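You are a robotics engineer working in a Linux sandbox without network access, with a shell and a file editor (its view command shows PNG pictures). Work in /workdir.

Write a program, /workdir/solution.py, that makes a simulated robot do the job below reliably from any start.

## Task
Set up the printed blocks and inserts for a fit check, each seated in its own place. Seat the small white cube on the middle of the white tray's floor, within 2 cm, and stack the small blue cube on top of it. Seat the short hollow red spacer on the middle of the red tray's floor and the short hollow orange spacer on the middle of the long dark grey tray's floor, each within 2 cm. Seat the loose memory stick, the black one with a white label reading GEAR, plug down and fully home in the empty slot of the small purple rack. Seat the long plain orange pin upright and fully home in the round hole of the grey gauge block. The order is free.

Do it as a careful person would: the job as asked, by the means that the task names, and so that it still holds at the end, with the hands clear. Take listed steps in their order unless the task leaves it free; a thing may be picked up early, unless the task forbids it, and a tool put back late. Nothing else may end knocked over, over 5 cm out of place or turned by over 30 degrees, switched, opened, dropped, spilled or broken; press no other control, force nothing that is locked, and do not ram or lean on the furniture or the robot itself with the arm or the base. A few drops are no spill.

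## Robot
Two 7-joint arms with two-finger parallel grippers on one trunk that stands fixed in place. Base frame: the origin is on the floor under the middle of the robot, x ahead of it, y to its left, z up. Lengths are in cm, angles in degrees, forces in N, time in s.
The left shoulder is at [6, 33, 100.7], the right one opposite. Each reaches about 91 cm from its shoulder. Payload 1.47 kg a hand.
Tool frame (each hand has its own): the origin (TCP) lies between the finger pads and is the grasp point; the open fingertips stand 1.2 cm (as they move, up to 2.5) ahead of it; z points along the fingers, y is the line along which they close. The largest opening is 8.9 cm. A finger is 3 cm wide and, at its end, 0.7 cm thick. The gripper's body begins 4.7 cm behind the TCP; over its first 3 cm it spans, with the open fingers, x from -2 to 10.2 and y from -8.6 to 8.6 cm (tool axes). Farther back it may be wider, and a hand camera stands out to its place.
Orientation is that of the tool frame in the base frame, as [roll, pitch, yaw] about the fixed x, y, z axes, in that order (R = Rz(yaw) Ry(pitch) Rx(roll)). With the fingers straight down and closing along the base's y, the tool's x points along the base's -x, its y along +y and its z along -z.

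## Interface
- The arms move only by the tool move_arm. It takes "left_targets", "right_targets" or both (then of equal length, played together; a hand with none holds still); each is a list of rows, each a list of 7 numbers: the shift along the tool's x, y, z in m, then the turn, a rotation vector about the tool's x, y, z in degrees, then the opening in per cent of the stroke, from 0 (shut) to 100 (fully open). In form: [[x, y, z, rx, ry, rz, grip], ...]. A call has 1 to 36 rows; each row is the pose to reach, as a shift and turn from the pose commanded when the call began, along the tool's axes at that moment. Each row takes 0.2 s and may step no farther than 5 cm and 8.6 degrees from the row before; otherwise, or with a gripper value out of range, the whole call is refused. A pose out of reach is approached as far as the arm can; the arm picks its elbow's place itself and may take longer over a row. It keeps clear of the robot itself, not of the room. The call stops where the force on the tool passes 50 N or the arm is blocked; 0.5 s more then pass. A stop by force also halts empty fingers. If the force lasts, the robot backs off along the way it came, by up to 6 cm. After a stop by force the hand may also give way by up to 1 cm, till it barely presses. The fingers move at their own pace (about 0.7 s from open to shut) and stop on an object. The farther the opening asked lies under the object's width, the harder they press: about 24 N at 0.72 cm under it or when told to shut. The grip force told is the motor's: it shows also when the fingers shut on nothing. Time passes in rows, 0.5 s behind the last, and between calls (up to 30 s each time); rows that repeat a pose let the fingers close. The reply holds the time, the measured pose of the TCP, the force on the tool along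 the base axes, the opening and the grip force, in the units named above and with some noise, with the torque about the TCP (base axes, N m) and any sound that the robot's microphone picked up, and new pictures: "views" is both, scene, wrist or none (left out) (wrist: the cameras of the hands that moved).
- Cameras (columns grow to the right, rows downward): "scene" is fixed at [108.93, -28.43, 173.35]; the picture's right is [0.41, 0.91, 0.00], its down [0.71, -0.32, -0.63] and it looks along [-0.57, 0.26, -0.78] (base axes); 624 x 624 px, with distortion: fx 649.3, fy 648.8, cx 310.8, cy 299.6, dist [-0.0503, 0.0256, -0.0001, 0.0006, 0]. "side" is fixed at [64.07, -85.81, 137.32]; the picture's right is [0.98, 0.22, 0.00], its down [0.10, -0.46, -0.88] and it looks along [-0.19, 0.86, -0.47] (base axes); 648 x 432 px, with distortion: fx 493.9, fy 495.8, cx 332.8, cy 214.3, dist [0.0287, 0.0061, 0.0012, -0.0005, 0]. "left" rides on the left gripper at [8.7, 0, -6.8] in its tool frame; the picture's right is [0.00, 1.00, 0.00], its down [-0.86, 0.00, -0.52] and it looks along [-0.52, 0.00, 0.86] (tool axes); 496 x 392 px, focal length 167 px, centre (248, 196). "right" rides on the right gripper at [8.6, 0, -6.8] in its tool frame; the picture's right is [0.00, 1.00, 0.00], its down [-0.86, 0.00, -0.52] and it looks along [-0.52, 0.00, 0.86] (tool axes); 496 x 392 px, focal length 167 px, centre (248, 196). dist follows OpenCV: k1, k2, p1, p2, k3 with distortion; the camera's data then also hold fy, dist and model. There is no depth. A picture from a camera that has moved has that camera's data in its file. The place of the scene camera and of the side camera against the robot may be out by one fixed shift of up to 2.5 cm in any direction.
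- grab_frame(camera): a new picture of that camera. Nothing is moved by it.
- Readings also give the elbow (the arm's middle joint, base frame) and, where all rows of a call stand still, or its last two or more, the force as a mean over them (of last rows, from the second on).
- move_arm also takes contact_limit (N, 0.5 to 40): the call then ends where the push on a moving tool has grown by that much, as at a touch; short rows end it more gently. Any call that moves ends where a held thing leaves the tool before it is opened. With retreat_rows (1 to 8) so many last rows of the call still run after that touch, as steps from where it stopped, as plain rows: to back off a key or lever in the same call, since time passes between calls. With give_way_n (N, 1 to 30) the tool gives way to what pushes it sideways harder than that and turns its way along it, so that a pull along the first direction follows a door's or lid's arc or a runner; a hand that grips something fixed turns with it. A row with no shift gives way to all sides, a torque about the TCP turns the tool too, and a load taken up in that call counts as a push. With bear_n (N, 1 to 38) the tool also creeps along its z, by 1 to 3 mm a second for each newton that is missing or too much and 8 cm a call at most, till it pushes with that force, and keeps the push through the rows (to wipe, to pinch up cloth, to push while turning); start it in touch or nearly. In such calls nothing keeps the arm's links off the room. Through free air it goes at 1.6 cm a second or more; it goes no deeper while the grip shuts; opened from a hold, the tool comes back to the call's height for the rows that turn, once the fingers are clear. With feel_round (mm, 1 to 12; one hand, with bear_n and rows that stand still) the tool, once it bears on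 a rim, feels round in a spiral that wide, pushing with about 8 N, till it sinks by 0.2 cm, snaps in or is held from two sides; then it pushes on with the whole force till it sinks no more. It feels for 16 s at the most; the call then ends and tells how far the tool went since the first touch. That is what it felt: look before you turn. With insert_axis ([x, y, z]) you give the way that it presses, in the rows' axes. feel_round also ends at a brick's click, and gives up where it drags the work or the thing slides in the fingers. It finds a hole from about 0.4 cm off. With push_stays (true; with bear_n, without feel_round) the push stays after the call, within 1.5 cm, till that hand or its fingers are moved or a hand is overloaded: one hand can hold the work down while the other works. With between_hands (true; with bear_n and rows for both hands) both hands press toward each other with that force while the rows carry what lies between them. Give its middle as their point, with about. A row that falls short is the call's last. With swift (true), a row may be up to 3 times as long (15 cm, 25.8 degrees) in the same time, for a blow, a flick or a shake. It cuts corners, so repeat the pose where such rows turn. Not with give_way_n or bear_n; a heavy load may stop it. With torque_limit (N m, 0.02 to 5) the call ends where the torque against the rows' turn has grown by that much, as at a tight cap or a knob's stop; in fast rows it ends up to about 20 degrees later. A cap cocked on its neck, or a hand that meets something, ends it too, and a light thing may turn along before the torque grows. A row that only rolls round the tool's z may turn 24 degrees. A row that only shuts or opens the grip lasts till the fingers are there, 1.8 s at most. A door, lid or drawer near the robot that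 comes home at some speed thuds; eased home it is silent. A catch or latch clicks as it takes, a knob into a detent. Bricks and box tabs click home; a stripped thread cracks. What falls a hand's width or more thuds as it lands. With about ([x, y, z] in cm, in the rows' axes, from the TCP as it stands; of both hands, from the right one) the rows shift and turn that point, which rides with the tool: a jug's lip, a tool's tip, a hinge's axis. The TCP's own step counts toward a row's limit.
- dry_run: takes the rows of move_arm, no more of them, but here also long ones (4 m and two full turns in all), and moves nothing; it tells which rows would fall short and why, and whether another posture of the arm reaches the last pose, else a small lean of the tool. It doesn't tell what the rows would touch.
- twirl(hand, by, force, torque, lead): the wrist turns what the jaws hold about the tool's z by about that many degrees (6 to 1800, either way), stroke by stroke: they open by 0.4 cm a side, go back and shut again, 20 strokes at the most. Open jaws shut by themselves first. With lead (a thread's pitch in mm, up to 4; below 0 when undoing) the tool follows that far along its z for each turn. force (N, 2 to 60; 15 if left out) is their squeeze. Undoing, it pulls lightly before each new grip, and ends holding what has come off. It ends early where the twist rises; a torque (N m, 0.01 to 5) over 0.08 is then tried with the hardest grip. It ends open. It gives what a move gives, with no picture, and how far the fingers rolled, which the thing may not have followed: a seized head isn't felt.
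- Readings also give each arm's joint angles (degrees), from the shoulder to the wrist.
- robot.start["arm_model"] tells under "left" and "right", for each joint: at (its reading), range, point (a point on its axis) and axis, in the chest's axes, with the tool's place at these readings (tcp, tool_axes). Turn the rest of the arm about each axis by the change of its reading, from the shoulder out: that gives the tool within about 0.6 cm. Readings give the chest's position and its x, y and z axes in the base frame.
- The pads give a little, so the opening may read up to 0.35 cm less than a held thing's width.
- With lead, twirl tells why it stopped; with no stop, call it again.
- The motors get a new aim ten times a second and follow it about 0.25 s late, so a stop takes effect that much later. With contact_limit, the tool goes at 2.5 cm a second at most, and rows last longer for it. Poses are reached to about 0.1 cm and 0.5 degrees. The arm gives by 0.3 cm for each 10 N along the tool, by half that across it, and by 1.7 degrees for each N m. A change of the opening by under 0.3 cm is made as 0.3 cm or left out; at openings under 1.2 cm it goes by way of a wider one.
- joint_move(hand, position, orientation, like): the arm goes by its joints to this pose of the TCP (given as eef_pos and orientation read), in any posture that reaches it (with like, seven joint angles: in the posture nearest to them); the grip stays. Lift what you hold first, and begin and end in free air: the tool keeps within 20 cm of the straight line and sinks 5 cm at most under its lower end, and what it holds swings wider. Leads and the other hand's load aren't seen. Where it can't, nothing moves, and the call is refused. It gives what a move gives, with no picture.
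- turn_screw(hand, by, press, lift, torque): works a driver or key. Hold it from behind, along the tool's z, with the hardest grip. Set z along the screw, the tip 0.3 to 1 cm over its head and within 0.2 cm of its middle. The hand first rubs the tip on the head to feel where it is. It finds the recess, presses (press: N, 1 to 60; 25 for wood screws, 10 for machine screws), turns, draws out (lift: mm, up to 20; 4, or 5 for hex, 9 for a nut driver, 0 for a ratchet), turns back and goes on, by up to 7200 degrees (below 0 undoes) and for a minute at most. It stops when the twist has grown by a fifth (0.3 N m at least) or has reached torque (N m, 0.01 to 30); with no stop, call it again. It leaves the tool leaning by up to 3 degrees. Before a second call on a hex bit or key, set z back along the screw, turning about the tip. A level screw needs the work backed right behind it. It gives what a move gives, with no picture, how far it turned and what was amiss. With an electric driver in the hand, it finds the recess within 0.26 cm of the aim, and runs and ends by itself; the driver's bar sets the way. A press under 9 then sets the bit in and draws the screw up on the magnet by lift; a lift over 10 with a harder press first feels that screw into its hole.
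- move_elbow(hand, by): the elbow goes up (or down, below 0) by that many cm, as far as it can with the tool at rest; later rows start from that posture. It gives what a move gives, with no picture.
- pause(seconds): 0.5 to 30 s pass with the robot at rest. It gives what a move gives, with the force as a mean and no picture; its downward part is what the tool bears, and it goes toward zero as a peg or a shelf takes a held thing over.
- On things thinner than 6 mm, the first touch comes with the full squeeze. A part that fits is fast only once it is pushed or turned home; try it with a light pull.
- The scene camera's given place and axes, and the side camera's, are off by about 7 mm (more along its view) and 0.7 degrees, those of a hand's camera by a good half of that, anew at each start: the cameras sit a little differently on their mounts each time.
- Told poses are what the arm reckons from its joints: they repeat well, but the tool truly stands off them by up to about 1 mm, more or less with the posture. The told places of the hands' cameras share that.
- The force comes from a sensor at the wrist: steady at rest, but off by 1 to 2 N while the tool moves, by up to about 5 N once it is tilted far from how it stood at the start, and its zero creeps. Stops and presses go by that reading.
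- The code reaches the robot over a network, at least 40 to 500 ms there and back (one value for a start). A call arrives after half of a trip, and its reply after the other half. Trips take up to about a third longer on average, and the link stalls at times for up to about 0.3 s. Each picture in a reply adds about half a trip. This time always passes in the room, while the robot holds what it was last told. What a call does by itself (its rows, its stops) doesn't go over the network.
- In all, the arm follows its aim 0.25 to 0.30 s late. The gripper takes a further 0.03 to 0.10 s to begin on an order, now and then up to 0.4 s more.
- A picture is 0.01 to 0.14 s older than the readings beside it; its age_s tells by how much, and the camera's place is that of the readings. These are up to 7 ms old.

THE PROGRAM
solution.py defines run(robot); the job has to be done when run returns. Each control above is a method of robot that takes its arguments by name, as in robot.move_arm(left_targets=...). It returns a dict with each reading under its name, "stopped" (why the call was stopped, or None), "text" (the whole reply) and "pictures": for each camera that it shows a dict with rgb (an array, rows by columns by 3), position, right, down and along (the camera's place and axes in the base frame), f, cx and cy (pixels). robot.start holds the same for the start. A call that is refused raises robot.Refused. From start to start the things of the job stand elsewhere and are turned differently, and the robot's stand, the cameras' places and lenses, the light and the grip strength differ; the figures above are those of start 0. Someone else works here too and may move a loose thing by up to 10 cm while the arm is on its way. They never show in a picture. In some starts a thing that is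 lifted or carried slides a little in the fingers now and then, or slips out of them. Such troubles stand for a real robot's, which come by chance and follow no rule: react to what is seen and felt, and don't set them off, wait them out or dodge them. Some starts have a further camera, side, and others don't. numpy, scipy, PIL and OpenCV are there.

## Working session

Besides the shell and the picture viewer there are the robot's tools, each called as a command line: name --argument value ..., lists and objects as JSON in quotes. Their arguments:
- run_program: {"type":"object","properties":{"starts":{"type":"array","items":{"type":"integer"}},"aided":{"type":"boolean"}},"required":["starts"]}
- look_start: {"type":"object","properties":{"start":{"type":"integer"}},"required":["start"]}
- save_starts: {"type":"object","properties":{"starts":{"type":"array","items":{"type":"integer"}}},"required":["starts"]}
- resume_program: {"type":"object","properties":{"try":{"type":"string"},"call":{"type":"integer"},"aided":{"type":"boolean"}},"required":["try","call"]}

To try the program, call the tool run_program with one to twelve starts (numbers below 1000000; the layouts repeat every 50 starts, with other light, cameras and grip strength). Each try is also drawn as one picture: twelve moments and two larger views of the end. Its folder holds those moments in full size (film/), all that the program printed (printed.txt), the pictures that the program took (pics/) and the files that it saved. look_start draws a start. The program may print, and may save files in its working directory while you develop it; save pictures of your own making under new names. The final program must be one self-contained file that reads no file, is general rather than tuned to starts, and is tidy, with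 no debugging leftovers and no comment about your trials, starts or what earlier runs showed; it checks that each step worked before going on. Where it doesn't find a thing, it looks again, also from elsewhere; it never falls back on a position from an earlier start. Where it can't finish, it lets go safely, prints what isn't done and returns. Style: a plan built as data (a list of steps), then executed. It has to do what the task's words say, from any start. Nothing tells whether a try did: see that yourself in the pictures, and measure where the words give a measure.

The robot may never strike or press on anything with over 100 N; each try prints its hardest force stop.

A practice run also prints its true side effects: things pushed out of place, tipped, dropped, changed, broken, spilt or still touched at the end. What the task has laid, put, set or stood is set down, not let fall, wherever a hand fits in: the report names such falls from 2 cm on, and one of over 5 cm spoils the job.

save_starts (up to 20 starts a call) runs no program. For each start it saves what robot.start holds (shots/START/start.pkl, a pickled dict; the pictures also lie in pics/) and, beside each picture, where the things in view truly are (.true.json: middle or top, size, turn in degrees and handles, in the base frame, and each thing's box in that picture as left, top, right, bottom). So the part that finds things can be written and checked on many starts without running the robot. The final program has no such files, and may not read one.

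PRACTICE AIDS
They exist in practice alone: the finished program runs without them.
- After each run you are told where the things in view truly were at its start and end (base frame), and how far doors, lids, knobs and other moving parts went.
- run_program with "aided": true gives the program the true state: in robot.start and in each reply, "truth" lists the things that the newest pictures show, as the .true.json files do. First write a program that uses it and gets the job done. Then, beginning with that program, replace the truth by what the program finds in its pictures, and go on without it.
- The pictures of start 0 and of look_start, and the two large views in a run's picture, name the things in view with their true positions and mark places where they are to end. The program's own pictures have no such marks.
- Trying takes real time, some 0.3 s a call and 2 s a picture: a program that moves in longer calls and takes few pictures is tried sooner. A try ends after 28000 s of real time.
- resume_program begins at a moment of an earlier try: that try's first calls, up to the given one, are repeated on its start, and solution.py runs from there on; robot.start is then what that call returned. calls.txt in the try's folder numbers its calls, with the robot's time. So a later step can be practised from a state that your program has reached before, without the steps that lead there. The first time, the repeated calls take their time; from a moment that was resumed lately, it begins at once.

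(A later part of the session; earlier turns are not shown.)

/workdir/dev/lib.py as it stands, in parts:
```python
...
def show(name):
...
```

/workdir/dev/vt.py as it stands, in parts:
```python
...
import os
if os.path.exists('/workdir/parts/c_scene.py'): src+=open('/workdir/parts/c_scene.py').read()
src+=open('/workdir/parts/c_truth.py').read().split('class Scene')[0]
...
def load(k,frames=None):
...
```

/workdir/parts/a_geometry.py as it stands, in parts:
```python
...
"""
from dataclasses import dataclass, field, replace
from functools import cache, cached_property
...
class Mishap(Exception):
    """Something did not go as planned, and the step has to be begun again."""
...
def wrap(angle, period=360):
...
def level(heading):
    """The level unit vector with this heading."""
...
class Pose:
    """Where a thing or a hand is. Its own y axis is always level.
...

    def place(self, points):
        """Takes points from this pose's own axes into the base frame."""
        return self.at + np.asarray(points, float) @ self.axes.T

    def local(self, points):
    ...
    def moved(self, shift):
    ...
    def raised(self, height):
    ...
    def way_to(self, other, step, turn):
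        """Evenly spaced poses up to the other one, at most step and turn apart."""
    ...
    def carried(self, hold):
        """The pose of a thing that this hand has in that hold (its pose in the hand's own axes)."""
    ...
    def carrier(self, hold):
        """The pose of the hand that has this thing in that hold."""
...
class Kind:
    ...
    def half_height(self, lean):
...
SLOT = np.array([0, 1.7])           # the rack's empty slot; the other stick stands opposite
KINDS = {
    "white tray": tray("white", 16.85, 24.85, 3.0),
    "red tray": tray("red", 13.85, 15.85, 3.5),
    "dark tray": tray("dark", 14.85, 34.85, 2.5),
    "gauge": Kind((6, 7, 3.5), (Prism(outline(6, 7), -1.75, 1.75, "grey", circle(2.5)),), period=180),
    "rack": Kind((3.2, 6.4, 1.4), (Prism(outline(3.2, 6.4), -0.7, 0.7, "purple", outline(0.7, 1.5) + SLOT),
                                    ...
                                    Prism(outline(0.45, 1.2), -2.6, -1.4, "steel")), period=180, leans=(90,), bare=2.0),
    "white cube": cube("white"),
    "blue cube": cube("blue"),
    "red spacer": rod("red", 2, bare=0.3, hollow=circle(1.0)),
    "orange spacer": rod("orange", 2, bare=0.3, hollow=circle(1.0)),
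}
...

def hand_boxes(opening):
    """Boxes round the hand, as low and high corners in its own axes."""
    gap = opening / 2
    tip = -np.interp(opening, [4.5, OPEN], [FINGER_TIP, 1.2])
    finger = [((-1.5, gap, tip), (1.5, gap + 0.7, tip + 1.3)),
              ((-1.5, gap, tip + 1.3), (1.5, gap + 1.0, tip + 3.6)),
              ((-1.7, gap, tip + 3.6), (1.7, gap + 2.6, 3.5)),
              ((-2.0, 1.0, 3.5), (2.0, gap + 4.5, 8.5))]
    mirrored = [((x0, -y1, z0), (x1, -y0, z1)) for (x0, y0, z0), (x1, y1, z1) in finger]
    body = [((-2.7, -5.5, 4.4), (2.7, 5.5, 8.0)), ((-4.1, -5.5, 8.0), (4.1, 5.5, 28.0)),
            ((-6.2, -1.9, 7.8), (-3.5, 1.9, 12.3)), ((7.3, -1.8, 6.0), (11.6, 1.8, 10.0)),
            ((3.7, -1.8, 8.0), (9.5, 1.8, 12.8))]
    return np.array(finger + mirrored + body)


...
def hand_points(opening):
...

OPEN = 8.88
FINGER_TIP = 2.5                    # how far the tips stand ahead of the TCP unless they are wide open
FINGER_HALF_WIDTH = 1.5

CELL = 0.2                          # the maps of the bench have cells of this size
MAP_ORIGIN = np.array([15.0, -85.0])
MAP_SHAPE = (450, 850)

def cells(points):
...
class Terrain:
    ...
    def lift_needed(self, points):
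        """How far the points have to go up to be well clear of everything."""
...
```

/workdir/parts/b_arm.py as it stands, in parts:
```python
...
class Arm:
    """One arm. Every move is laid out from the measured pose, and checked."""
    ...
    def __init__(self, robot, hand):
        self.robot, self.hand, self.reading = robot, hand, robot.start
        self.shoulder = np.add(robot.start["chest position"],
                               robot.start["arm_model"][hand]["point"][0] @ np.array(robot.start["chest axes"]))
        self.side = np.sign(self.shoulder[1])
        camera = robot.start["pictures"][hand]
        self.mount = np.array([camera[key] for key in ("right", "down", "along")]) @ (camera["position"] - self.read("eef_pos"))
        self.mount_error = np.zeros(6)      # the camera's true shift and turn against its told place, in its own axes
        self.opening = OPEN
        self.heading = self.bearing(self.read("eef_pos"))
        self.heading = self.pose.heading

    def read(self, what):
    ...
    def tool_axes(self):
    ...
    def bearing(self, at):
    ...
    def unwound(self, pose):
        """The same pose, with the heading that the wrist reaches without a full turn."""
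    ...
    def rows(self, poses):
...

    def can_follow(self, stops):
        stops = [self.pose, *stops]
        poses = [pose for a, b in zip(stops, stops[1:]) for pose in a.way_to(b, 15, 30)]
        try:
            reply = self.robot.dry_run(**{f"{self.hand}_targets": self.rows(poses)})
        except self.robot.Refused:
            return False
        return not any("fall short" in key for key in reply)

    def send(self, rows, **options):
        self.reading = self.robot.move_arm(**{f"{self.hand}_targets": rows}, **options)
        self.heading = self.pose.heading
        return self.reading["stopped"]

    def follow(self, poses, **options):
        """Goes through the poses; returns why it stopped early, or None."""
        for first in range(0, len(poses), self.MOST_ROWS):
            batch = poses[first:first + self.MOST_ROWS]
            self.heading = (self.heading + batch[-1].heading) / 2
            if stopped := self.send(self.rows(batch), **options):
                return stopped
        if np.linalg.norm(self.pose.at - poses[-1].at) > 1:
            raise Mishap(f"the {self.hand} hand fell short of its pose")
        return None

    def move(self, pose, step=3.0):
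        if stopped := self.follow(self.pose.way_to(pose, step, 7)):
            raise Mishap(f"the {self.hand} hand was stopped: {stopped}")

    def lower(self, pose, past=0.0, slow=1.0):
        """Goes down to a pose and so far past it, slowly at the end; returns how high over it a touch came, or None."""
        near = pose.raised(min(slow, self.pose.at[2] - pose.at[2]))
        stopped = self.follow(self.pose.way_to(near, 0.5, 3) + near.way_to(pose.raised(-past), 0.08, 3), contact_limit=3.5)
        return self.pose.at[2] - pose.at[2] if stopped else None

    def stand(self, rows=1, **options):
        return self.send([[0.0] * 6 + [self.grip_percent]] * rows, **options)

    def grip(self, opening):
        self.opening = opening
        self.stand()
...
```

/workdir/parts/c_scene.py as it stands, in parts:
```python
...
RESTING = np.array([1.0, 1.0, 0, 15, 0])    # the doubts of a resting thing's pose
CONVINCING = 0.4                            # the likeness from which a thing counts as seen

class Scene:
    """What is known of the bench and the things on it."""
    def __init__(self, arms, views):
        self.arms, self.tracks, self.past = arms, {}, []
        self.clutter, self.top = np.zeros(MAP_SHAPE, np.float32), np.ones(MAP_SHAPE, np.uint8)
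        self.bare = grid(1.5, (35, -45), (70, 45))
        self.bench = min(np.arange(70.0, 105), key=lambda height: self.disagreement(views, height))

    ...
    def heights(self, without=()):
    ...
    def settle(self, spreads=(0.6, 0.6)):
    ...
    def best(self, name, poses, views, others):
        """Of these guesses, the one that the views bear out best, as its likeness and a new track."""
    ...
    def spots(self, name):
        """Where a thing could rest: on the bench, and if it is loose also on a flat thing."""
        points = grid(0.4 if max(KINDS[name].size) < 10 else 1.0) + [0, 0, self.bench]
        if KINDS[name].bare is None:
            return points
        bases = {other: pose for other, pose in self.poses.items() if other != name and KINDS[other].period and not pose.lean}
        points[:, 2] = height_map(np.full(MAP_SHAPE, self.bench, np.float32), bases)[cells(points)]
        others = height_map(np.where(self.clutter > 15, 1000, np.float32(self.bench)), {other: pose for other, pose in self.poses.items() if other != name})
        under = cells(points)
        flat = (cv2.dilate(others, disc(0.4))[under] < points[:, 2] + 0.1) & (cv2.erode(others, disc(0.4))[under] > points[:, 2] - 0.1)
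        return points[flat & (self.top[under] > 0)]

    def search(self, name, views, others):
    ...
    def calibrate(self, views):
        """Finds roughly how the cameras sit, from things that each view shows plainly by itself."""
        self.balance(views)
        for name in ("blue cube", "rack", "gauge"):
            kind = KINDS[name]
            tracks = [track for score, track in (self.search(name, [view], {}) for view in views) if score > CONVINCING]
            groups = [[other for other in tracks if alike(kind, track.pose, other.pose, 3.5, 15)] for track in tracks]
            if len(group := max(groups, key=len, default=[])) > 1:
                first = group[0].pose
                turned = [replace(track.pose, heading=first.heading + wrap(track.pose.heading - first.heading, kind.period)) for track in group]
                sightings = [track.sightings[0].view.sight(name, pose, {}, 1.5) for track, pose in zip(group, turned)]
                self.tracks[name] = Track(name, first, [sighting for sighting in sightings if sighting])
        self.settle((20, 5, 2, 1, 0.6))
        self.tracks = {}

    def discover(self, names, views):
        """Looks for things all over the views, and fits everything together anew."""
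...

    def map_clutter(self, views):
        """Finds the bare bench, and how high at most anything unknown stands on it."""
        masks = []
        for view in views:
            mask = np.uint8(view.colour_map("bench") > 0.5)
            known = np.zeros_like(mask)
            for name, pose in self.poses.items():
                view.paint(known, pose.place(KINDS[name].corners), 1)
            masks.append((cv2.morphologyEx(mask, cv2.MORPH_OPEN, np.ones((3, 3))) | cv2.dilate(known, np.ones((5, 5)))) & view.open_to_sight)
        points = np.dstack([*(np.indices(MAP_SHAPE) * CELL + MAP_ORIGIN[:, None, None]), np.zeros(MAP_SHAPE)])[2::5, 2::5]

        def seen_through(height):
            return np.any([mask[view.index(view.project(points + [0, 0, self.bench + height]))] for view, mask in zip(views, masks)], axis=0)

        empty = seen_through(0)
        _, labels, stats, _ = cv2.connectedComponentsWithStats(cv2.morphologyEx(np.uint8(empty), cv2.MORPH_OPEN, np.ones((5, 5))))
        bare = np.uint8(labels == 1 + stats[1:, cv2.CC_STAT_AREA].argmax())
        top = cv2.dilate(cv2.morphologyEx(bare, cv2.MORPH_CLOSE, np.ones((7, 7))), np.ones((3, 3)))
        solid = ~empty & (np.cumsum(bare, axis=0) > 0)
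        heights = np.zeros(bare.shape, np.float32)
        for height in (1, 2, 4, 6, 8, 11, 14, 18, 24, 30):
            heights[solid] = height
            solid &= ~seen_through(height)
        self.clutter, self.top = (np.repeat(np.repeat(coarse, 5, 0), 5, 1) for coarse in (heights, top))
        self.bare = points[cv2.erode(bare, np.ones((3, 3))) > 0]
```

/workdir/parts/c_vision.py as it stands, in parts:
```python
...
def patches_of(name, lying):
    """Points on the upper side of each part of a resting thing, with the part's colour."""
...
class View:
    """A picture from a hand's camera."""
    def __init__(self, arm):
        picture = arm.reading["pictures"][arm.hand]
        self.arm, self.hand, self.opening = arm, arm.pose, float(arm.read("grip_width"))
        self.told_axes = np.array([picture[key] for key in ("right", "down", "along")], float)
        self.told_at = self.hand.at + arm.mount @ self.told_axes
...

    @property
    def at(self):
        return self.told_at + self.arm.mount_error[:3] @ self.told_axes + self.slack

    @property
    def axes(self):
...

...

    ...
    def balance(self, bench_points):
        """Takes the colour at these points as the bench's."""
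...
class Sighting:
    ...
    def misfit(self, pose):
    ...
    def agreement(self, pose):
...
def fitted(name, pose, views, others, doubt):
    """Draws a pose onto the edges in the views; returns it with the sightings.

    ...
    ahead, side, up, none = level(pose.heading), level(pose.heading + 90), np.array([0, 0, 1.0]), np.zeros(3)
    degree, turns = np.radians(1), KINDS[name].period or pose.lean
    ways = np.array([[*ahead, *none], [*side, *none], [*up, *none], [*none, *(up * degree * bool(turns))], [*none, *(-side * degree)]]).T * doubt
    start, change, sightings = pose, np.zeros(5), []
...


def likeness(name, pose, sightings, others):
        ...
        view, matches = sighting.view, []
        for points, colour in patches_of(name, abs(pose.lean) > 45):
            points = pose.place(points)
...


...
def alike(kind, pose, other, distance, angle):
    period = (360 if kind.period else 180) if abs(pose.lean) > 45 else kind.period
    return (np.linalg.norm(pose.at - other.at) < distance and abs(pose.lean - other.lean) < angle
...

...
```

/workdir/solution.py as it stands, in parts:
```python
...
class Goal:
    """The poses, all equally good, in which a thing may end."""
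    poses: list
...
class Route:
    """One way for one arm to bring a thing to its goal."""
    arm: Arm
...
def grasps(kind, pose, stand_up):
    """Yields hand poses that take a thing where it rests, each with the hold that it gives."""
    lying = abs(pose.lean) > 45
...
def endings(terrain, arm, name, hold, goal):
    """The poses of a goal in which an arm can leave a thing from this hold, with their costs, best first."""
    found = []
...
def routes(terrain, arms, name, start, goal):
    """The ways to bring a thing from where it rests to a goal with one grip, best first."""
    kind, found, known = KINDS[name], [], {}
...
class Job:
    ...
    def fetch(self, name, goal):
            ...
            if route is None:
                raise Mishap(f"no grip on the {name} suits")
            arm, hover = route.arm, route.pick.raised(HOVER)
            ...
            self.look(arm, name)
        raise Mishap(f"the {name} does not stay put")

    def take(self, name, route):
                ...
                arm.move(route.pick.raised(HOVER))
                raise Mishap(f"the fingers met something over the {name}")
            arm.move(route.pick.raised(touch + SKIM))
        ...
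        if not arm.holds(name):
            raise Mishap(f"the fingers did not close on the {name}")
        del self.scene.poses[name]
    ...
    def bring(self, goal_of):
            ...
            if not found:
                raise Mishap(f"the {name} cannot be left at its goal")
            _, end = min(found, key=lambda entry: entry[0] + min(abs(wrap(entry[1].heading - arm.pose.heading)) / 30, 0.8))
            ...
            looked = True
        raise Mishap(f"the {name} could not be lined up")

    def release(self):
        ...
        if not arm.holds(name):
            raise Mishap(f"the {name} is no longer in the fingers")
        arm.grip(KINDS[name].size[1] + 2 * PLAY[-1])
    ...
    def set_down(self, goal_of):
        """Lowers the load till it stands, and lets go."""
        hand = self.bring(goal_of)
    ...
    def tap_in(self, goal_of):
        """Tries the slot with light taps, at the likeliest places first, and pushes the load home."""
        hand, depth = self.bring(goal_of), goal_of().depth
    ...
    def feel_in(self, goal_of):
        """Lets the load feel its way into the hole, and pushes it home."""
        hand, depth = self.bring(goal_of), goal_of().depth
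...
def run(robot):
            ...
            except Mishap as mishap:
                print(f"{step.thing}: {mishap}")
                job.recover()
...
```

```bash
cd /workdir; python3 - <<'E'
p='/workdir/parts/a_geometry.py'; s=open(p).read()
s=s.replace('''    def place(self, points):''','''    @property
    def lying(self):
        return abs(self.lean) > 45

    def place(self, points):''')
s=s.replace('''OPEN = 8.88
FINGER_TIP = 2.5                    # how far the tips stand ahead of the TCP unless they are wide open
FINGER_HALF_WIDTH = 1.5

''','')
s=s.replace('''def hand_boxes(opening):''','''OPEN = 8.88
FINGER_TIP = 2.5                    # how far the tips stand ahead of the TCP unless they are wide open
FINGER_HALF_WIDTH = 1.5
CAMERA = np.array([8.7, 0, 6.8])    # in the hand's own axes


def hand_boxes(opening):''')
open(p,'w').write(s)

p='/workdir/parts/b_arm.py'; s=open(p).read()
a=s.index("    def can_follow")
s=s[:a]+'''    def can_follow(self, stops):
        stops = [self.pose, *stops]
        poses = [pose for a, b in zip(stops, stops[1:]) for pose in a.way_to(b, 25, 40)]
        try:
            reply = self.robot.dry_run(**{f"{self.hand}_targets": self.rows(poses[:self.MOST_ROWS])})
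        except self.robot.Refused:
            return False
        return not any("fall short" in key for key in reply)

    def send(self, rows, **options):
        try:
            self.reading = self.robot.move_arm(**{f"{self.hand}_targets": rows}, **options)
        except self.robot.Refused as refusal:
            raise Mishap(f"a move was refused: {refusal}") from None
        self.heading = self.pose.heading
        return self.reading["stopped"]

    def follow(self, poses, **options):
        """Goes through the poses; returns why it stopped early, or None."""
        for first in range(0, len(poses), self.MOST_ROWS):
            batch = poses[first:first + self.MOST_ROWS]
            self.heading = (self.heading + batch[-1].heading) / 2
            if stopped := self.send(self.rows(batch), **options):
                return stopped
        if len(self.pose.way_to(poses[-1], 1, 3)) > 1:
            raise Mishap(f"the {self.hand} hand fell short of its pose")
        return None

    def move(self, pose, step=3.0):
        if stopped := self.follow(self.pose.way_to(pose, step, 7)):
            raise Mishap(stopped)

    def rise(self, height):
        self.move(self.pose.raised(height), step=1.0)

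    def lower(self, pose, past=0.0, slow=1.0, force=3.5):
        """Goes down to a pose and so far past it, slowly at the end; returns how high over it a touch came, or None."""
        near = pose.raised(min(slow, self.pose.at[2] - pose.at[2]))
        stopped = self.follow(self.pose.way_to(near, 0.5, 3) + near.way_to(pose.raised(-past), 0.08, 3), contact_limit=force)
        return self.pose.at[2] - pose.at[2] if stopped else None

    def stand(self, rows=1, **options):
        return self.send([[0.0] * 6 + [self.grip_percent]] * rows, **options)

    def grip(self, opening):
        self.opening = opening
        self.stand()

    def holds(self, name):
        return self.opening == 0 and abs(self.read("grip_width") - KINDS[name].size[1] + 0.1) < 0.35

    def look(self):
        self.stand(views="wrist")
        return View(self)

    def untangle(self):
        """At rest in free air: goes back to the posture that the arm had there the first time, if it has drifted."""
        angles = self.read("joint angles")
        if self.easy_posture is None:
            self.easy_posture = angles
        if np.abs(angles - self.easy_posture).max() > 35:
            with suppress(self.robot.Refused):
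                self.reading = self.robot.joint_move(hand=self.hand, position=self.read("eef_pos").tolist(), like=self.easy_posture.tolist(),
                                                     orientation=self.read("orientation").tolist())


'''
s=s.replace("        self.opening = OPEN\n","        self.opening, self.easy_posture = OPEN, None\n")
open(p,'w').write(s)
p='/workdir/parts/a_geometry.py'; s=open(p).read()
s=s.replace("from dataclasses import dataclass, field, replace","from contextlib import suppress\nfrom dataclasses import dataclass, replace")
open(p,'w').write(s)

p='/workdir/parts/c_vision.py'; s=open(p).read()
s=s.replace("KINDS[name].period or pose.lean\n","KINDS[name].period or pose.lying\n").replace("patches_of(name, abs(pose.lean) > 45)","patches_of(name, pose.lying)").replace("if abs(pose.lean) > 45 else kind.period","if pose.lying else kind.period")
open(p,'w').write(s)

p='/workdir/parts/c_scene.py'; s=open(p).read()
s=s.replace("and not pose.lean}","and not pose.lying}")
s=s.replace("CONVINCING = 0.4                            #","CONVINCING = 0.45                           #")
s=s.replace("self.arms, self.tracks, self.past = arms, {}, []","""self.arms, self.tracks, self.past = arms, {}, []
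        self.last = {}              # where each thing that is not tracked now was last, or should be""")
s=s.replace('''    def map_clutter(self''','''    def forget(self, name):
        if track := self.tracks.pop(name, None):
            self.past.append(track)
            self.last[name] = track.pose

    def update(self, name, views, load=None):
        """Checks a thing against new views; if it is not where it was, finds it there or forgets it."""
        others, old = {**self.poses, **(load or {})}, self.tracks.get(name)
        expected = old.pose if old else self.last.get(name)
        score, track = self.best(name, [expected] if expected else [], views, others)
        if old and not track.sightings:
            return
        rival_score, rival = self.search(name, views, others)
        if rival_score > max(score + 0.08, CONVINCING):
            score, track = rival_score, rival
        if score < CONVINCING * (0.6 if track and expected and alike(KINDS[name], track.pose, expected, 0.4, 8) else 1):
            self.forget(name)
        elif old and max(np.abs(sighting.misfit(old.pose)).mean() for sighting in track.sightings) < 2:
            old.sightings += track.sightings
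        else:
            self.forget(name)
            self.tracks[name] = track
        self.settle()

    def hold_seen(self, name, hold, view):
        """The hold as the hand's camera shows it, which differs from the known one if the thing has slid."""
        known = view.hand.carried(hold)
        guesses = [known.moved(view.hand.axes @ [x, 0, z]) for x, z in ((0, 0), (0, -0.6), (-0.6, 0), (0.6, 0), (0, -1.2))]
        fits = [fitted(name, guess, [view], {}, HELD) for guess in guesses]
        scores = [sightings[0].agreement(pose).mean() - 0.1 * np.linalg.norm(pose.at - known.at) if sightings else 0 for pose, sightings in fits]
        pose, sightings = fits[np.argmax(scores)]
        if max(scores) < 0.3 or np.abs(sightings[0].misfit(known) - sightings[0].misfit(pose)).mean() < 1.2:
            return hold
        return Pose(view.hand.local(pose.at) * [1, 0, 1], 0, pose.lean - view.hand.lean)

    def free_spots(self, name):
        """Roomy spots on the bare bench between the arms, best first."""
        free = np.uint8((self.heights(without=[name]) < self.bench + 0.1) & (self.top > 0))
        room = CELL * cv2.distanceTransform(free, cv2.DIST_L2, 5)[cells(self.bare)]
        costs = np.hypot(self.bare[:, 0] - 46, self.bare[:, 1]) / 10 + 25 / room.clip(0.1, 8)
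        spots = []
        for index in np.argsort(costs):
            if room[index] > 4 and len(spots) < 4 and all(np.linalg.norm(self.bare[index] - spot) > 5 for spot in spots):
                spots.append(self.bare[index])
        return [spot + [0, 0, self.bench] for spot in spots]

    def map_clutter(self''')
s=s.replace("CONVINCING = 0.45","HELD = np.array([0.2, 0.1, 0.2, 0, 3])      # and of a held one's\nCONVINCING = 0.45")
open(p,'w').write(s)
E
cat > parts/d_job.py <<'E'
# --------------------------------------------------------------------------------------- planning

HOVER = 7.0                         # a hand looks from this high over where it takes a thing
SKIM = 0.2                          # the fingers stay this far over what a lying thing rests on
PLAY = (1.1, 0.7, 0.3)              # gaps to choose from between each finger and the thing
ANY_HEADING = tuple(range(0, 360, 15))


@dataclass(frozen=True)
class Goal:
    """The poses, all equally good, in which a thing may end."""
    poses: list
    depth: float = 0.0              # how far it then is down a hole


@dataclass(frozen=True)
class Route:
    """One way for one arm to bring a thing to its goal."""
    arm: Arm
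    pick: Pose
    opening: float
    hold: Pose
    end: Pose
    cost: float


def same_poses(kind, pose):
    """The poses that describe a resting thing just as well."""
    if pose.lying:
        return [pose, replace(pose, heading=pose.heading + 180, lean=-pose.lean if kind.period else pose.lean)]
    return [replace(pose, heading=pose.heading + turn) for turn in range(0, 360, kind.period or 15)]


def grasps(kind, pose, stand_up):
    """Yields hand poses that take a thing where it rests, each with the hold that it gives."""
    for way in same_poses(kind, pose):
        for lean in () if stand_up and way.lean < 0 else (45, 50, 55) if stand_up else (0, 15, 30, 40):
            sin, cos = np.sin(np.radians(lean)), np.cos(np.radians(lean))
            up = (SKIM if way.lying else kind.bare) + FINGER_HALF_WIDTH * sin - kind.half_height(way.lean)
            ahead = kind.size[2] / 2 - kind.bare - FINGER_HALF_WIDTH * cos if stand_up else 1.1 * sin
            tips = Pose(way.at + ahead * level(way.heading) + [0, 0, up], way.heading, lean)
            hand = tips.moved(FINGER_TIP * tips.axes[:, 2])
            yield hand, Pose(hand.local(way.at), 0, way.lean - lean)


def tightness(terrain, name, pose, hand, play, depth=0.0):
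    """How cramped a hand is with its fingers about a resting thing; infinite if either does not fit there."""
    kind = KINDS[name]
    body = pose.raised(depth + 0.3).place(np.vstack([kind.corners * [0.6, 0.6, 1], [0, 0, -kind.size[2] / 2]]))
    room = terrain.room(hand.place(hand_points(kind.size[1] + 2 * play)))
    return 0.6 / room if room and (body[:, 2] > terrain.heights[cells(body)]).all() else np.inf


def endings(terrain, arm, name, hold, goal):
    """The poses of a goal in which an arm can leave a thing from this hold, with their costs, best first."""
    found = []
    for pose in goal.poses:
        hand = pose.carrier(hold)
        strain = max(arm.strain(hand), arm.strain(hand.raised(HOVER + goal.depth)))
        if strain < np.inf and abs(hand.lean) < 65:
            found.append((strain + tightness(terrain, name, pose, hand, PLAY[-1], goal.depth), pose))
    return sorted((entry for entry in found if entry[0] < np.inf), key=lambda entry: entry[0])


def routes(terrain, arms, name, start, goal):
    """The ways to bring a thing from where it rests to a goal with one grip, best first."""
    kind, found, ends = KINDS[name], [], {}
    stand_up = start.lying and not goal.poses[0].lying
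    liked_lean = 50 if stand_up else 10 if goal.depth else 30
    for pick, hold in grasps(kind, start, stand_up):
        for arm in arms:
            cost = max(arm.strain(pick), arm.strain(pick.raised(HOVER))) + abs(pick.lean - liked_lean) / 20
            if cost == np.inf:
                continue
            tight, play = min((tightness(terrain, name, start, pick, play) + 0.5 / play, play) for play in PLAY)
            if tight == np.inf:
                continue
            if (arm, hold.lean) not in ends:
                ends[arm, hold.lean] = endings(terrain, arm, name, hold, goal)[:2]
            hand = arm.unwound(pick)
            cost += tight + min(0.8, abs(hand.heading - arm.pose.heading) / 60 + abs(hand.lean - arm.pose.lean) / 30
                                + np.linalg.norm(hand.at - arm.pose.at) / 50)
            found += [Route(arm, hand, kind.size[1] + 2 * play, hold, end, cost + more) for more, end in ends[arm, hold.lean]]
    return sorted(found, key=lambda route: route.cost)


def way(terrain, arm, start, target, points):
    """The stops on the way to a pose: up as far as these points of the hand need, across, and down."""
    target = arm.unwound(target)
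    stops = [start, target]
    if any(arm.strain(pose) == np.inf for pose in start.way_to(target, 3, 8)):
        outward = [(pose.at - arm.shoulder) * [1, 1, 0] for pose in stops]
        stops[1:1] = [pose.moved(out * min(0, 48 / np.linalg.norm(out) - 1)) for pose, out in zip(stops, outward)]
    passed = [start] + [pose for a, b in zip(stops, stops[1:]) for pose in a.way_to(b, 1.5, 5)]
    height = max(pose.at[2] + terrain.lift_needed(pose.place(points)) for pose in passed)
    stops = [start] + [pose.raised(max(0, height - pose.at[2])) for pose in stops] + [target]
    return [b for a, b in zip(stops, stops[1:]) if len(a.way_to(b, 0.1, 0.5)) > 1]


def outline_of(opening, name=None, hold=None):
    """Points all round a hand and what it holds."""
    if name is None:
        return hand_points(opening)
    return np.vstack([hand_points(KINDS[name].size[1]), hold.place(KINDS[name].corners)])


# ---------------------------------------------------------------------------------------- the job

# Where the hands look from at first: ahead, aside and over the bench, heading (the left hand's) and lean.
SURVEY = [(44, 32, 26, -90, 20), (36, 24, 26, 0, 35)]
# Where they look for a thing that is lost, once its last place has shown nothing.
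SWEEP = [(x, y) for y in (0, -25, 25, -48, 48) for x in (42, 62)]
# Where a plug is tried, across and along the slot from where that was seen.
TAPS = sorted(((0.18 * i, 0.22 * j) for i in range(-3, 4) for j in range(-1, 2)), key=lambda tap: np.hypot(tap[0], 1.5 * tap[1]))


@dataclass(frozen=True)
class Load:
    arm: Arm
    name: str
    hold: Pose


class Job:
    def __init__(self, robot):
        self.arms = [Arm(robot, "left"), Arm(robot, "right")]
        self.first_views = [View(arm) for arm in self.arms]
        self.scene = Scene(self.arms, self.first_views)
        self.load = None

    # Moving about

    def outline(self, arm):
        if self.load and self.load.arm is arm:
            return outline_of(0, self.load.name, self.load.hold)
        return outline_of(arm.opening)

    def clear_pose(self, arm, pose):
        """This pose, raised till the hand is well clear of everything."""
        return pose.raised(max(0, self.scene.terrain().lift_needed(pose.place(self.outline(arm)))))

    def travel(self, arm, target):
        for stop in way(self.scene.terrain(), arm, arm.pose, target, self.outline(arm)):
            arm.move(stop)

    def park(self, arm):
        spot = Pose(arm.shoulder * [1, 1, 0] + [21, 19 * arm.side, self.scene.bench + 30], 0, 10)
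        if np.linalg.norm(arm.pose.at - spot.at) > 3:
            self.travel(arm, spot)
            arm.untangle()

    def make_way_for(self, arm):
        for other in self.arms:
            if other is not arm:
                self.park(other)

    # Looking

    def look(self, arm):
        view = arm.look()
        self.scene.balance([view])
        return view

    def update(self, name, views):
        held = {self.load.name: self.load.arm.pose.carried(self.load.hold)} if self.load else {}
        self.scene.update(name, views, held)
        return name in self.scene.tracks

    def inspect(self, point, turn=0):
        """Takes a close view of a point on the bench, with whichever hand suits; None if neither gets there."""
        options = []
        for arm in self.arms:
            heading = arm.bearing(point) + turn * -arm.side
            for lean, back in ((30, 3), (10, -3), (40, 10), (45, 20)):
                eye = Pose(np.array([*point[:2], self.scene.bench + 23]) - back * level(heading), heading, lean)
                hand = eye.moved(-eye.axes @ CAMERA)
                options.append((arm.strain(hand) + abs(back - 3) / 5 + np.linalg.norm(hand.at - arm.pose.at) / 40, arm, hand))
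        for cost, arm, hand in sorted(options, key=lambda option: option[0]):
            if cost < np.inf:
                self.make_way_for(arm)
                hand = self.clear_pose(arm, hand)
                if arm.can_follow(way(self.scene.terrain(), arm, arm.pose, hand, self.outline(arm))):
                    self.travel(arm, hand)
                    return self.look(arm)
        return None

    def survey(self):
        views = list(self.first_views)
        for ahead, aside, height, heading, lean in SURVEY:
            for arm in self.arms:
                arm.move(Pose(np.array([ahead, aside * arm.side, self.scene.bench + height]), heading * arm.side, lean))
                views.append(arm.look())
        self.scene.calibrate(views)
        self.scene.discover([name for name, kind in KINDS.items() if kind.bare is None], views)
        for name in ("gauge", "rack"):
            if name in self.scene.tracks and (view := self.inspect(self.scene.poses[name].at)):
                views.append(view)
        self.scene.discover([name for name in KINDS if name not in self.scene.tracks], views)

    def locate(self, name):
        """The pose of a thing; if that is not known, looks for it, first where it was last and then everywhere."""
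        last = self.scene.last.get(name)
        lookouts = [(last.at, turn) for turn in (0, 60, -45) if last] + [(point, 0) for point in SWEEP]
        views = []
        for point, turn in lookouts:
            if name not in self.scene.tracks and (view := self.inspect(point, turn)):
                views = [*views[-2:], view]
                self.update(name, views)
        if name not in self.scene.tracks:
            raise Mishap(f"the {name} is nowhere to be seen")
        return self.scene.poses[name]

    # Choosing how to move a thing

    def route(self, name, goal):
        """The best route that its arm can really follow from where it is, or None."""
        terrain, around = self.scene.terrain(without=[name]), self.scene.terrain()
        for route in routes(terrain, self.arms, name, self.locate(name), goal)[:16]:
            arm, end = route.arm, route.end.carrier(route.hold)
            self.make_way_for(arm)
            there = way(around, arm, arm.pose, route.pick.raised(HOVER), outline_of(OPEN))
            onward = way(terrain, arm, route.pick, end, outline_of(0, name, route.hold))
            if arm.can_follow([*there, route.pick, *onward]):
                return route
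        return None

    def spare_goal(self, name):
        """Any roomy spot on the bench."""
        kind = KINDS[name]
        return Goal([Pose(spot + [0, 0, kind.half_height(kind.leans[0])], heading, kind.leans[0])
                     for spot in self.scene.free_spots(name) for heading in ANY_HEADING])

    def relay(self, name, goal):
        """A place on the bench that a thing can be brought to and from which it can go on to its goal, or None."""
        kind, start, terrain = KINDS[name], self.locate(name), self.scene.terrain(without=[name])
        rests = [(0, 0)] * (0 in kind.leans) + [(heading, 90) for heading in (-30, 0, 30)] * start.lying
        found = []
        for spot in self.scene.free_spots(name):
            for heading, lean in rests:
                rest = Pose(spot + [0, 0, kind.half_height(lean)], heading, lean)
                there = Goal(same_poses(kind, rest) if lean else [replace(rest, heading=turn) for turn in ANY_HEADING])
                if (first := routes(terrain, self.arms, name, start, there)) and (then := routes(terrain, self.arms, name, rest, goal)):
                    found.append((first[0].cost + then[0].cost, there))
        return next((there for _, there in sorted(found, key=lambda entry: entry[0])[:4] if self.route(name, there)), None)

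    def blocker(self, name, goal):
        """A loose thing without which this one could be brought to its goal, or None."""
        start = self.locate(name)
        loose = [other for other in self.scene.tracks if other != name and KINDS[other].bare]
        if routes(self.scene.terrain(without=[name]), self.arms, name, start, goal):
            return None
        return next((other for other in loose if routes(self.scene.terrain(without=[name, other]), self.arms, name, start, goal)), None)

    def prepare(self, name, goal):
        """Sees to it that one grip will do: by a fresh posture, by handing the thing on over the bench, or by making room."""
        if self.route(name, goal):
            return
        for arm in self.arms:
            self.park(arm)
        if self.route(name, goal):
            return
        if there := self.relay(name, goal):
            self.fetch(name, there)
            self.set_down(lambda: there)
        elif other := self.blocker(name, goal):
            aside = self.spare_goal(other)
            self.fetch(other, aside)
            self.set_down(lambda: aside)

    # Taking and leaving

    def fetch(self, name, goal):
        """Picks a thing up, in a hold that suits the goal, once a look from over it has shown where it is."""
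        seen_by = None
        for _ in range(5):
            route = self.route(name, goal)
            if route is None:
                raise Mishap(f"no grip on the {name} suits")
            arm, hover = route.arm, self.clear_pose(route.arm, route.pick.raised(HOVER))
            if seen_by is arm and len(arm.pose.way_to(hover, 2.5, 10)) == 1:
                return self.take(name, route)
            self.travel(arm, hover)
            seen_by = arm if self.update(name, [self.look(arm)]) else None
        raise Mishap(f"the {name} does not stay put")

    def take(self, name, route):
        arm, lying = route.arm, self.scene.poses[name].lying
        arm.opening = route.opening
        arm.move(route.pick.raised(arm.pose.at[2] - route.pick.at[2]))
        self.scene.forget(name)
        touch = arm.lower(route.pick, past=SKIM + 0.4 if lying else 0)
        if touch is not None and touch > 0.4:
            raise Mishap(f"the fingers met something over the {name}")
        if touch is not None or lying:
            arm.move(route.pick.raised(0 if touch is None else touch + SKIM))
        arm.grip(0)
        if not arm.holds(name):
            raise Mishap(f"the fingers did not close on the {name}")
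        self.load = Load(arm, name, route.hold)
        arm.rise(1.5)

    def bring(self, goal_of, base=None):
        """Carries the load over its goal, checking its hold and its base there; returns its pose to be and the hand's."""
        arm, name = self.load.arm, self.load.name
        looked_at = None
        for _ in range(5):
            goal = goal_of()
            found = endings(self.scene.terrain(), arm, name, self.load.hold, goal)
            if not found:
                raise Mishap(f"the {name} cannot be left at its goal")
            _, end = min(found, key=lambda entry: entry[0] + min(abs(wrap(entry[1].heading - arm.pose.heading)) / 30, 0.8))
            hand = arm.unwound(end.carrier(self.load.hold))
            over = hand.raised(goal.depth + 2)
            self.make_way_for(arm)
            if looked_at and len(looked_at.way_to(over, 1.5, 10)) == 1:
                self.travel(arm, over)
                return end, hand
            self.travel(arm, self.clear_pose(arm, over.moved(-3.5 * level(over.heading) * (over.lean > -10))))
            view = self.look(arm)
            self.load = replace(self.load, hold=self.scene.hold_seen(name, self.load.hold, view))
            looked_at = over if base is None or self.update(base, [view]) else None
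        raise Mishap(f"the {name} could not be lined up")

    def release(self, end):
        """Lets go of the load, which rests in about this pose, and checks it from above."""
        arm, name = self.load.arm, self.load.name
        if not arm.holds(name):
            raise Mishap(f"the {name} is no longer in the fingers")
        self.scene.last[name] = replace(end, at=np.array([*arm.pose.carried(self.load.hold).at[:2], end.at[2]]))
        arm.grip(KINDS[name].size[1] + 2 * PLAY[-1])
        self.load = None
        arm.rise(HOVER)
        arm.grip(OPEN)
        self.update(name, [self.look(arm)])

    def set_down(self, goal_of, base=None):
        """Lowers the load till it stands, and lets go."""
        end, hand = self.bring(goal_of, base)
        touch = self.load.arm.lower(hand, past=0.8)
        if touch is None or touch > 1.0:
            raise Mishap(f"the {self.load.name} did not touch down where it should")
        self.release(end)

    def push_home(self, end):
        arm = self.load.arm
        arm.lower(arm.pose, past=0.6, force=8)
        self.release(end)

    def tap_in(self, goal_of, base):
        """Tries the slot with light taps, at the likeliest places first, and pushes the load home."""
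        end, hand = self.bring(goal_of, base)
        arm, depth = self.load.arm, goal_of().depth
        for across, along in TAPS:
            aim = hand.moved(across * level(hand.heading) + along * level(hand.heading + 90))
            arm.move(aim.raised(depth + 0.5))
            touch = arm.lower(aim, past=0.6, slow=depth + 0.5)
            if touch is None or not arm.holds(self.load.name):
                break
            if touch < depth / 2:
                return self.push_home(end)
            arm.rise(0.5)
        raise Mishap(f"the {self.load.name} found no way into the {base}")

    def feel_in(self, goal_of, base):
        """Lets the load feel its way into the hole, and pushes it home."""
        end, hand = self.bring(goal_of, base)
        arm, depth = self.load.arm, goal_of().depth
        touch = arm.lower(hand, past=0.6, slow=depth + 0.7)
        if touch is not None and touch > 0.4 and arm.holds(self.load.name):
            arm.stand(3, bear_n=10, feel_round=4, insert_axis=(-arm.tool_axes[2]).tolist())
        if arm.pose.at[2] > hand.at[2] + 0.6:
            raise Mishap(f"the {self.load.name} did not go down the {base}")
        self.push_home(end)

    def still_held(self):
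        """Checks the load, if there is one; if it is gone, notes where it should have come down."""
        if self.load:
            arm, name = self.load.arm, self.load.name
            arm.stand(2)
            if not arm.holds(name):
                lean = KINDS[name].leans[0]
                self.scene.last[name] = Pose(np.array([*arm.pose.at[:2], self.scene.bench + KINDS[name].half_height(lean)]), 0, lean)
                self.load = None
        return self.load is not None

    def recover(self):
        """Puts down what is still held, and leaves the hands open and clear of the bench."""
        for _ in range(2):
            if self.still_held():
                with suppress(Mishap):
                    self.load.arm.rise(4)
                    aside = self.spare_goal(self.load.name)
                    self.set_down(lambda: aside)
        for arm in self.arms:
            if self.still_held() and self.load.arm is arm:
                arm.lower(arm.pose.raised(self.scene.bench + FINGER_TIP - arm.pose.at[2]))
                self.load = None
            if arm.opening < OPEN:
                arm.grip(max(arm.opening, float(arm.read("grip_width")) + 2 * PLAY[-1]))
                arm.rise(max(0, self.scene.bench + 15 - arm.pose.at[2]))
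                arm.grip(OPEN)

    # Steps

    def goal(self, step):
        base = self.locate(step.base)
        at = base.place(step.spot) + [0, 0, KINDS[step.thing].half_height(0) - step.depth]
        return Goal([Pose(at, base.heading + turn) for turn in step.turns], step.depth)

    def done(self, step):
        if step.thing not in self.scene.tracks or step.base not in self.scene.tracks:
            return False
        pose = self.scene.poses[step.thing]
        miss = pose.at - self.goal(step).poses[0].at
        return np.hypot(*miss[:2]) < step.within and abs(miss[2]) < 0.3 and not pose.lying

    def perform(self, step):
        self.locate(step.thing)
        goal = self.goal(step)
        if self.done(step):
            return
        self.prepare(step.thing, goal)
        self.fetch(step.thing, goal)
        try:
            step.seat(self, lambda: self.goal(step), step.base)
        except Mishap:
            if not self.still_held():
                raise
            self.load.arm.rise(step.depth + 2)
            step.seat(self, lambda: self.goal(step), step.base)

    def attempt(self, step):
        for _ in range(4):
            if self.done(step):
                return
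            try:
                self.perform(step)
            except Mishap as mishap:
                print(f"{step.thing}: {mishap}")
                with suppress(Mishap):
                    self.recover()

    def review(self, step):
        """Looks once more at a thing in its place."""
        if self.done(step) and (view := self.inspect(self.scene.poses[step.thing].at)):
            self.update(step.base, [view])
            self.update(step.thing, [view])


@dataclass(frozen=True)
class Step:
    thing: str
    base: str                       # what it is to stand on or in
    spot: tuple                     # where on that, in the base's own axes
    seat: Callable
    within: float                   # how far off the spot it may be found to count as done
    depth: float = 0.0              # how far it goes down a hole there
    turns: tuple = ANY_HEADING      # the headings that it may have against its base


def tray_middle(name):
    return 0, 0, KINDS[name].parts[0].floor


PLAN = [
    Step("white cube", "white tray", tray_middle("white tray"), Job.set_down, within=1.2),
    Step("blue cube", "white cube", (0, 0, 1), Job.set_down, within=0.6),
    Step("red spacer", "red tray", tray_middle("red tray"), Job.set_down, within=1.2),
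    Step("orange spacer", "dark tray", tray_middle("dark tray"), Job.set_down, within=1.2),
    Step("stick", "rack", (*SLOT, 0.7), Job.tap_in, within=0.8, depth=1.0, turns=(0, 180)),
    Step("pin", "gauge", (0, 0, 1.75), Job.feel_in, within=0.6, depth=3.0),
]


def run(robot):
    job = Job(robot)
    with suppress(Mishap):
        job.survey()
    for _ in range(3):
        for step in PLAN:
            if all(job.done(earlier) for earlier in PLAN if earlier.thing == step.base):
                job.attempt(step)
        for step in PLAN:
            with suppress(Mishap):
                job.review(step)
        if all(job.done(step) for step in PLAN):
            break
    for arm in job.arms:
        with suppress(Mishap):
            job.park(arm)
    undone = [step.thing for step in PLAN if not job.done(step)]
    print(f"Not done: {', '.join(undone)}." if undone else "Everything is seated.")
E
cat > dev/wrap_tail.py <<'E'


# ---- development wrapper
_run=run
_T=[]
def _note(*a): _T.append('%d '%len(_spy.log)+' '.join(str(x) for x in a))
def _fmt(p): return 'None' if p is None else '(%.2f %.2f %.2f h%.0f l%.0f)'%(*p.at,p.heading,p.lean)
class _Spy:
    def __init__(s,robot): s._r=robot; s.start=robot.start; s.Refused=robot.Refused; s.log=[('start',{},robot.start)]
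    def __getattr__(s,n):
        f=getattr(s._r,n)
        def g(**kw):
            r=f(**kw); s.log.append((n,kw,r)); return r
        return g
def _trace(cls,name,show):
    f=getattr(cls,name)
    def g(self,*a,**k):
        try: r=f(self,*a,**k)
        except Mishap as m:
            if not getattr(m,'told',0): _note('MISHAP',name,m); m.told=1
            raise
        t=show(self,r,*a)
        if t: _note(name,t)
        return r
    setattr(cls,name,g)
_B=[]
_trace(Scene,'best',lambda s,r,n,*a:_B.append('%.2f'%r[0]))
def _up(s,r,n,views,*a):
    t='%s %s %s n=%d'%(n,'/'.join(_B[-2:]),_fmt(s.poses.get(n)),len(s.tracks[n].sightings) if n in s.tracks else 0); _B.clear(); return t
_trace(Scene,'update',_up)
_trace(Scene,'discover',lambda s,r,names,v:'bench %.2f '%s.bench+' '.join(n+':'+b for n,b in zip(names,_B[-len(names):])))
_trace(Scene,'hold_seen',lambda s,r,n,h,v:'%s %s -> %s'%(n,_fmt(h),_fmt(r)) if r is not h else '')
_trace(Arm,'lower',lambda s,r,*a:'%s %s'%(s.hand,r if r is None else round(r,2)))
_trace(Job,'take',lambda s,r,n,route:'%s %s %s open %.1f'%(n,route.arm.hand,_fmt(route.pick),route.opening))
_trace(Job,'bring',lambda s,r,*a:'%s hand %s bench %.2f'%(_fmt(r[0]),_fmt(r[1]),s.scene.bench))
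_trace(Job,'relay',lambda s,r,n,g:'%s %s'%(n,r and _fmt(r.poses[0])))
_trace(Job,'blocker',lambda s,r,n,g:'%s %s'%(n,r))
_trace(Job,'route',lambda s,r,n,g:'' if r else n+' none')
for _n in ('perform','recover','review','survey','set_down','tap_in','feel_in'): _trace(Job,_n,lambda *a:'')
def run(robot):
    import pickle,traceback,time
    global _spy
    _spy=_Spy(robot); t0=time.process_time()
    try: _run(_spy)
    except Exception: print(traceback.format_exc()[-900:]); _note(traceback.format_exc())
    finally:
        pickle.dump(_spy.log,open('log.pkl','wb')); _note('cpu %.0f'%(time.process_time()-t0)); open('trace.txt','w').write('\n'.join(_T)+'\n')
E
cat > dev/build.sh <<'E'
cd /workdir; cat parts/a_geometry.py parts/b_arm.py parts/c_vision.py parts/c_scene.py parts/d_job.py > prog.py
if [ "$1" = final ]; then cp prog.py solution.py; else cat prog.py dev/wrap_tail.py > solution.py; fi
python3 -c "import solution" && wc -l prog.py
E
bash dev/build.sh
```

```text
1399 prog.py
```

run_program --starts '[6]' --aided true

```text
start 6: the program ran to its end; ended at 319 s after 157 calls; force stops 0; side effects: none; picture: runs/008_start6/film.png
truly, at the start (base frame, cm): printed test cube middle [46.7, 4.2, 91.0], turned 93.0 degrees; finished parts tray top [73.0, -8.5, 90.3], turned -90.0 degrees; printed test cube middle [59.7, -9.7, 91.0], turned 147.0 degrees; printed spacer middle [54.6, -33.1, 91.0], turned 72.0 degrees; scrap tray top [61.9, -46.6, 90.3], turned -95.0 degrees; printed spacer middle [51.8, -28.2, 91.0], turned -136.0 degrees; small prints tray top [63.3, 30.1, 90.3], turned -142.0 degrees; memory stick middle [54.1, 2.0, 93.9], turned -90.0 degrees; left rack slot top [55.0, -18.3, 90.4], turned -90.0 degrees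; printed test pin middle [65.2, 9.3, 93.0], turned 154.0 degrees; gauge bore top [55.0, 3.0, 90.5], turned -90.0 degrees; memory stick middle [55.0, -21.7, 93.0], turned -90.0 degrees; stick rack middle [55.0, -20.0, 90.7], turned -90.0 degrees; bore gauge middle [55.0, 3.0, 91.7], turned -90.0 degrees
truly, at the end (base frame, cm): printed test cube middle [73.1, -8.6, 91.4], turned 15.0 degrees; finished parts tray top [73.0, -8.5, 90.3], turned -90.0 degrees; printed test cube middle [73.1, -8.5, 93.4], turned 135.0 degrees; printed spacer middle [61.8, -46.6, 91.4], turned 68.0 degrees; scrap tray top [61.9, -46.6, 90.3], turned -95.0 degrees; printed spacer middle [63.2, 30.2, 91.4], turned -140.0 degrees; small prints tray top [63.3, 30.1, 90.3], turned -142.0 degrees; memory stick middle [54.9, -18.4, 93.0], turned 90.0 degrees; left rack slot top [55.0, -18.3, 90.4], turned -90.0 degrees; printed test pin middle [65.2, 9.3, 93.0], turned 154.0 degrees; gauge bore top [55.0, 3.0, 90.5], turned -90.0 degrees
truly, parts that move: printer print button slides from 0 (shut) to 2 (open) mm: -0 at the start, -0 to -0 on the way, -0 at the end; printer stop button slides from 0 (shut) to 2 (open) mm: -0 at the start, -0 to -0 on the way, -0 at the end; printer purge button slides from 0 (shut) to 2 (open) mm: -0 at the start, -0 to -0 on the way, -0 at the end; dryer start button slides from 0 (shut) to 2 (open) mm: -0 at the start, -0 to -0 on the way, -0 at the end; printer unload button slides from 0 (shut) to 2 (open) mm: -0 at the start, -0 to -0 on the way, -0 at the end; printer home button slides from 0 (shut) to 2 (open) mm: -0 at the start, -0 to -0 on the way, -0 at the end; printer power switch turns from -12 (shut) to 12 (open) degrees: 12 at the start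, 12 to 12 on the way, 12 at the end; printer load button slides from 0 (shut) to 2 (open) mm: -0 at the start, -0 to -0 on the way, -0 at the end
white cube: stopped in row 2 (right hand): the held thing left the tool; the commanded pose is now the measured one
white cube: stopped in row 9 (right hand): the held thing left the tool; the commanded pose is now the measured one
File "solution.py", line 1389, in run
    job.attempt(step)
    ~~~~~~~~~~~^^^^^^
  File "solution.py", line 1344, in attempt
    self.perform(step)
    ~~~~~~~~~~~~^^^^^^
  File "solution.py", line 1417, in g
    try: r=f(self,*a,**k)
           ~^^^^^^^^^^^^^
  File "solution.py", line 1329, in perform
    self.prepare(step.thing, goal)
    ~~~~~~~~~~~~^^^^^^^^^^^^^^^^^^
  File "solution.py", line 1169, in prepare
    if there := self.relay(name, goal):
                ~~~~~~~~~~^^^^^^^^^^^^
  File "solution.py", line 1417, in g
    try: r=f(self,*a,**k)
           ~^^^^^^^^^^^^^
  File "solution.py", line 1143, in relay
    rests = [(0, 0)] * (0 in kind.leans) + [(heading, 90) for heading in (-30, 0, 30)] * start.lying
                                           ~~~~~~~~~~~~~~~~~~~~~~~~~~~~~~~~~~~~~~~~~~~~^~~~~~~~~~~~~
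TypeError: can't multiply sequence by non-int of type 'numpy.bool'
```

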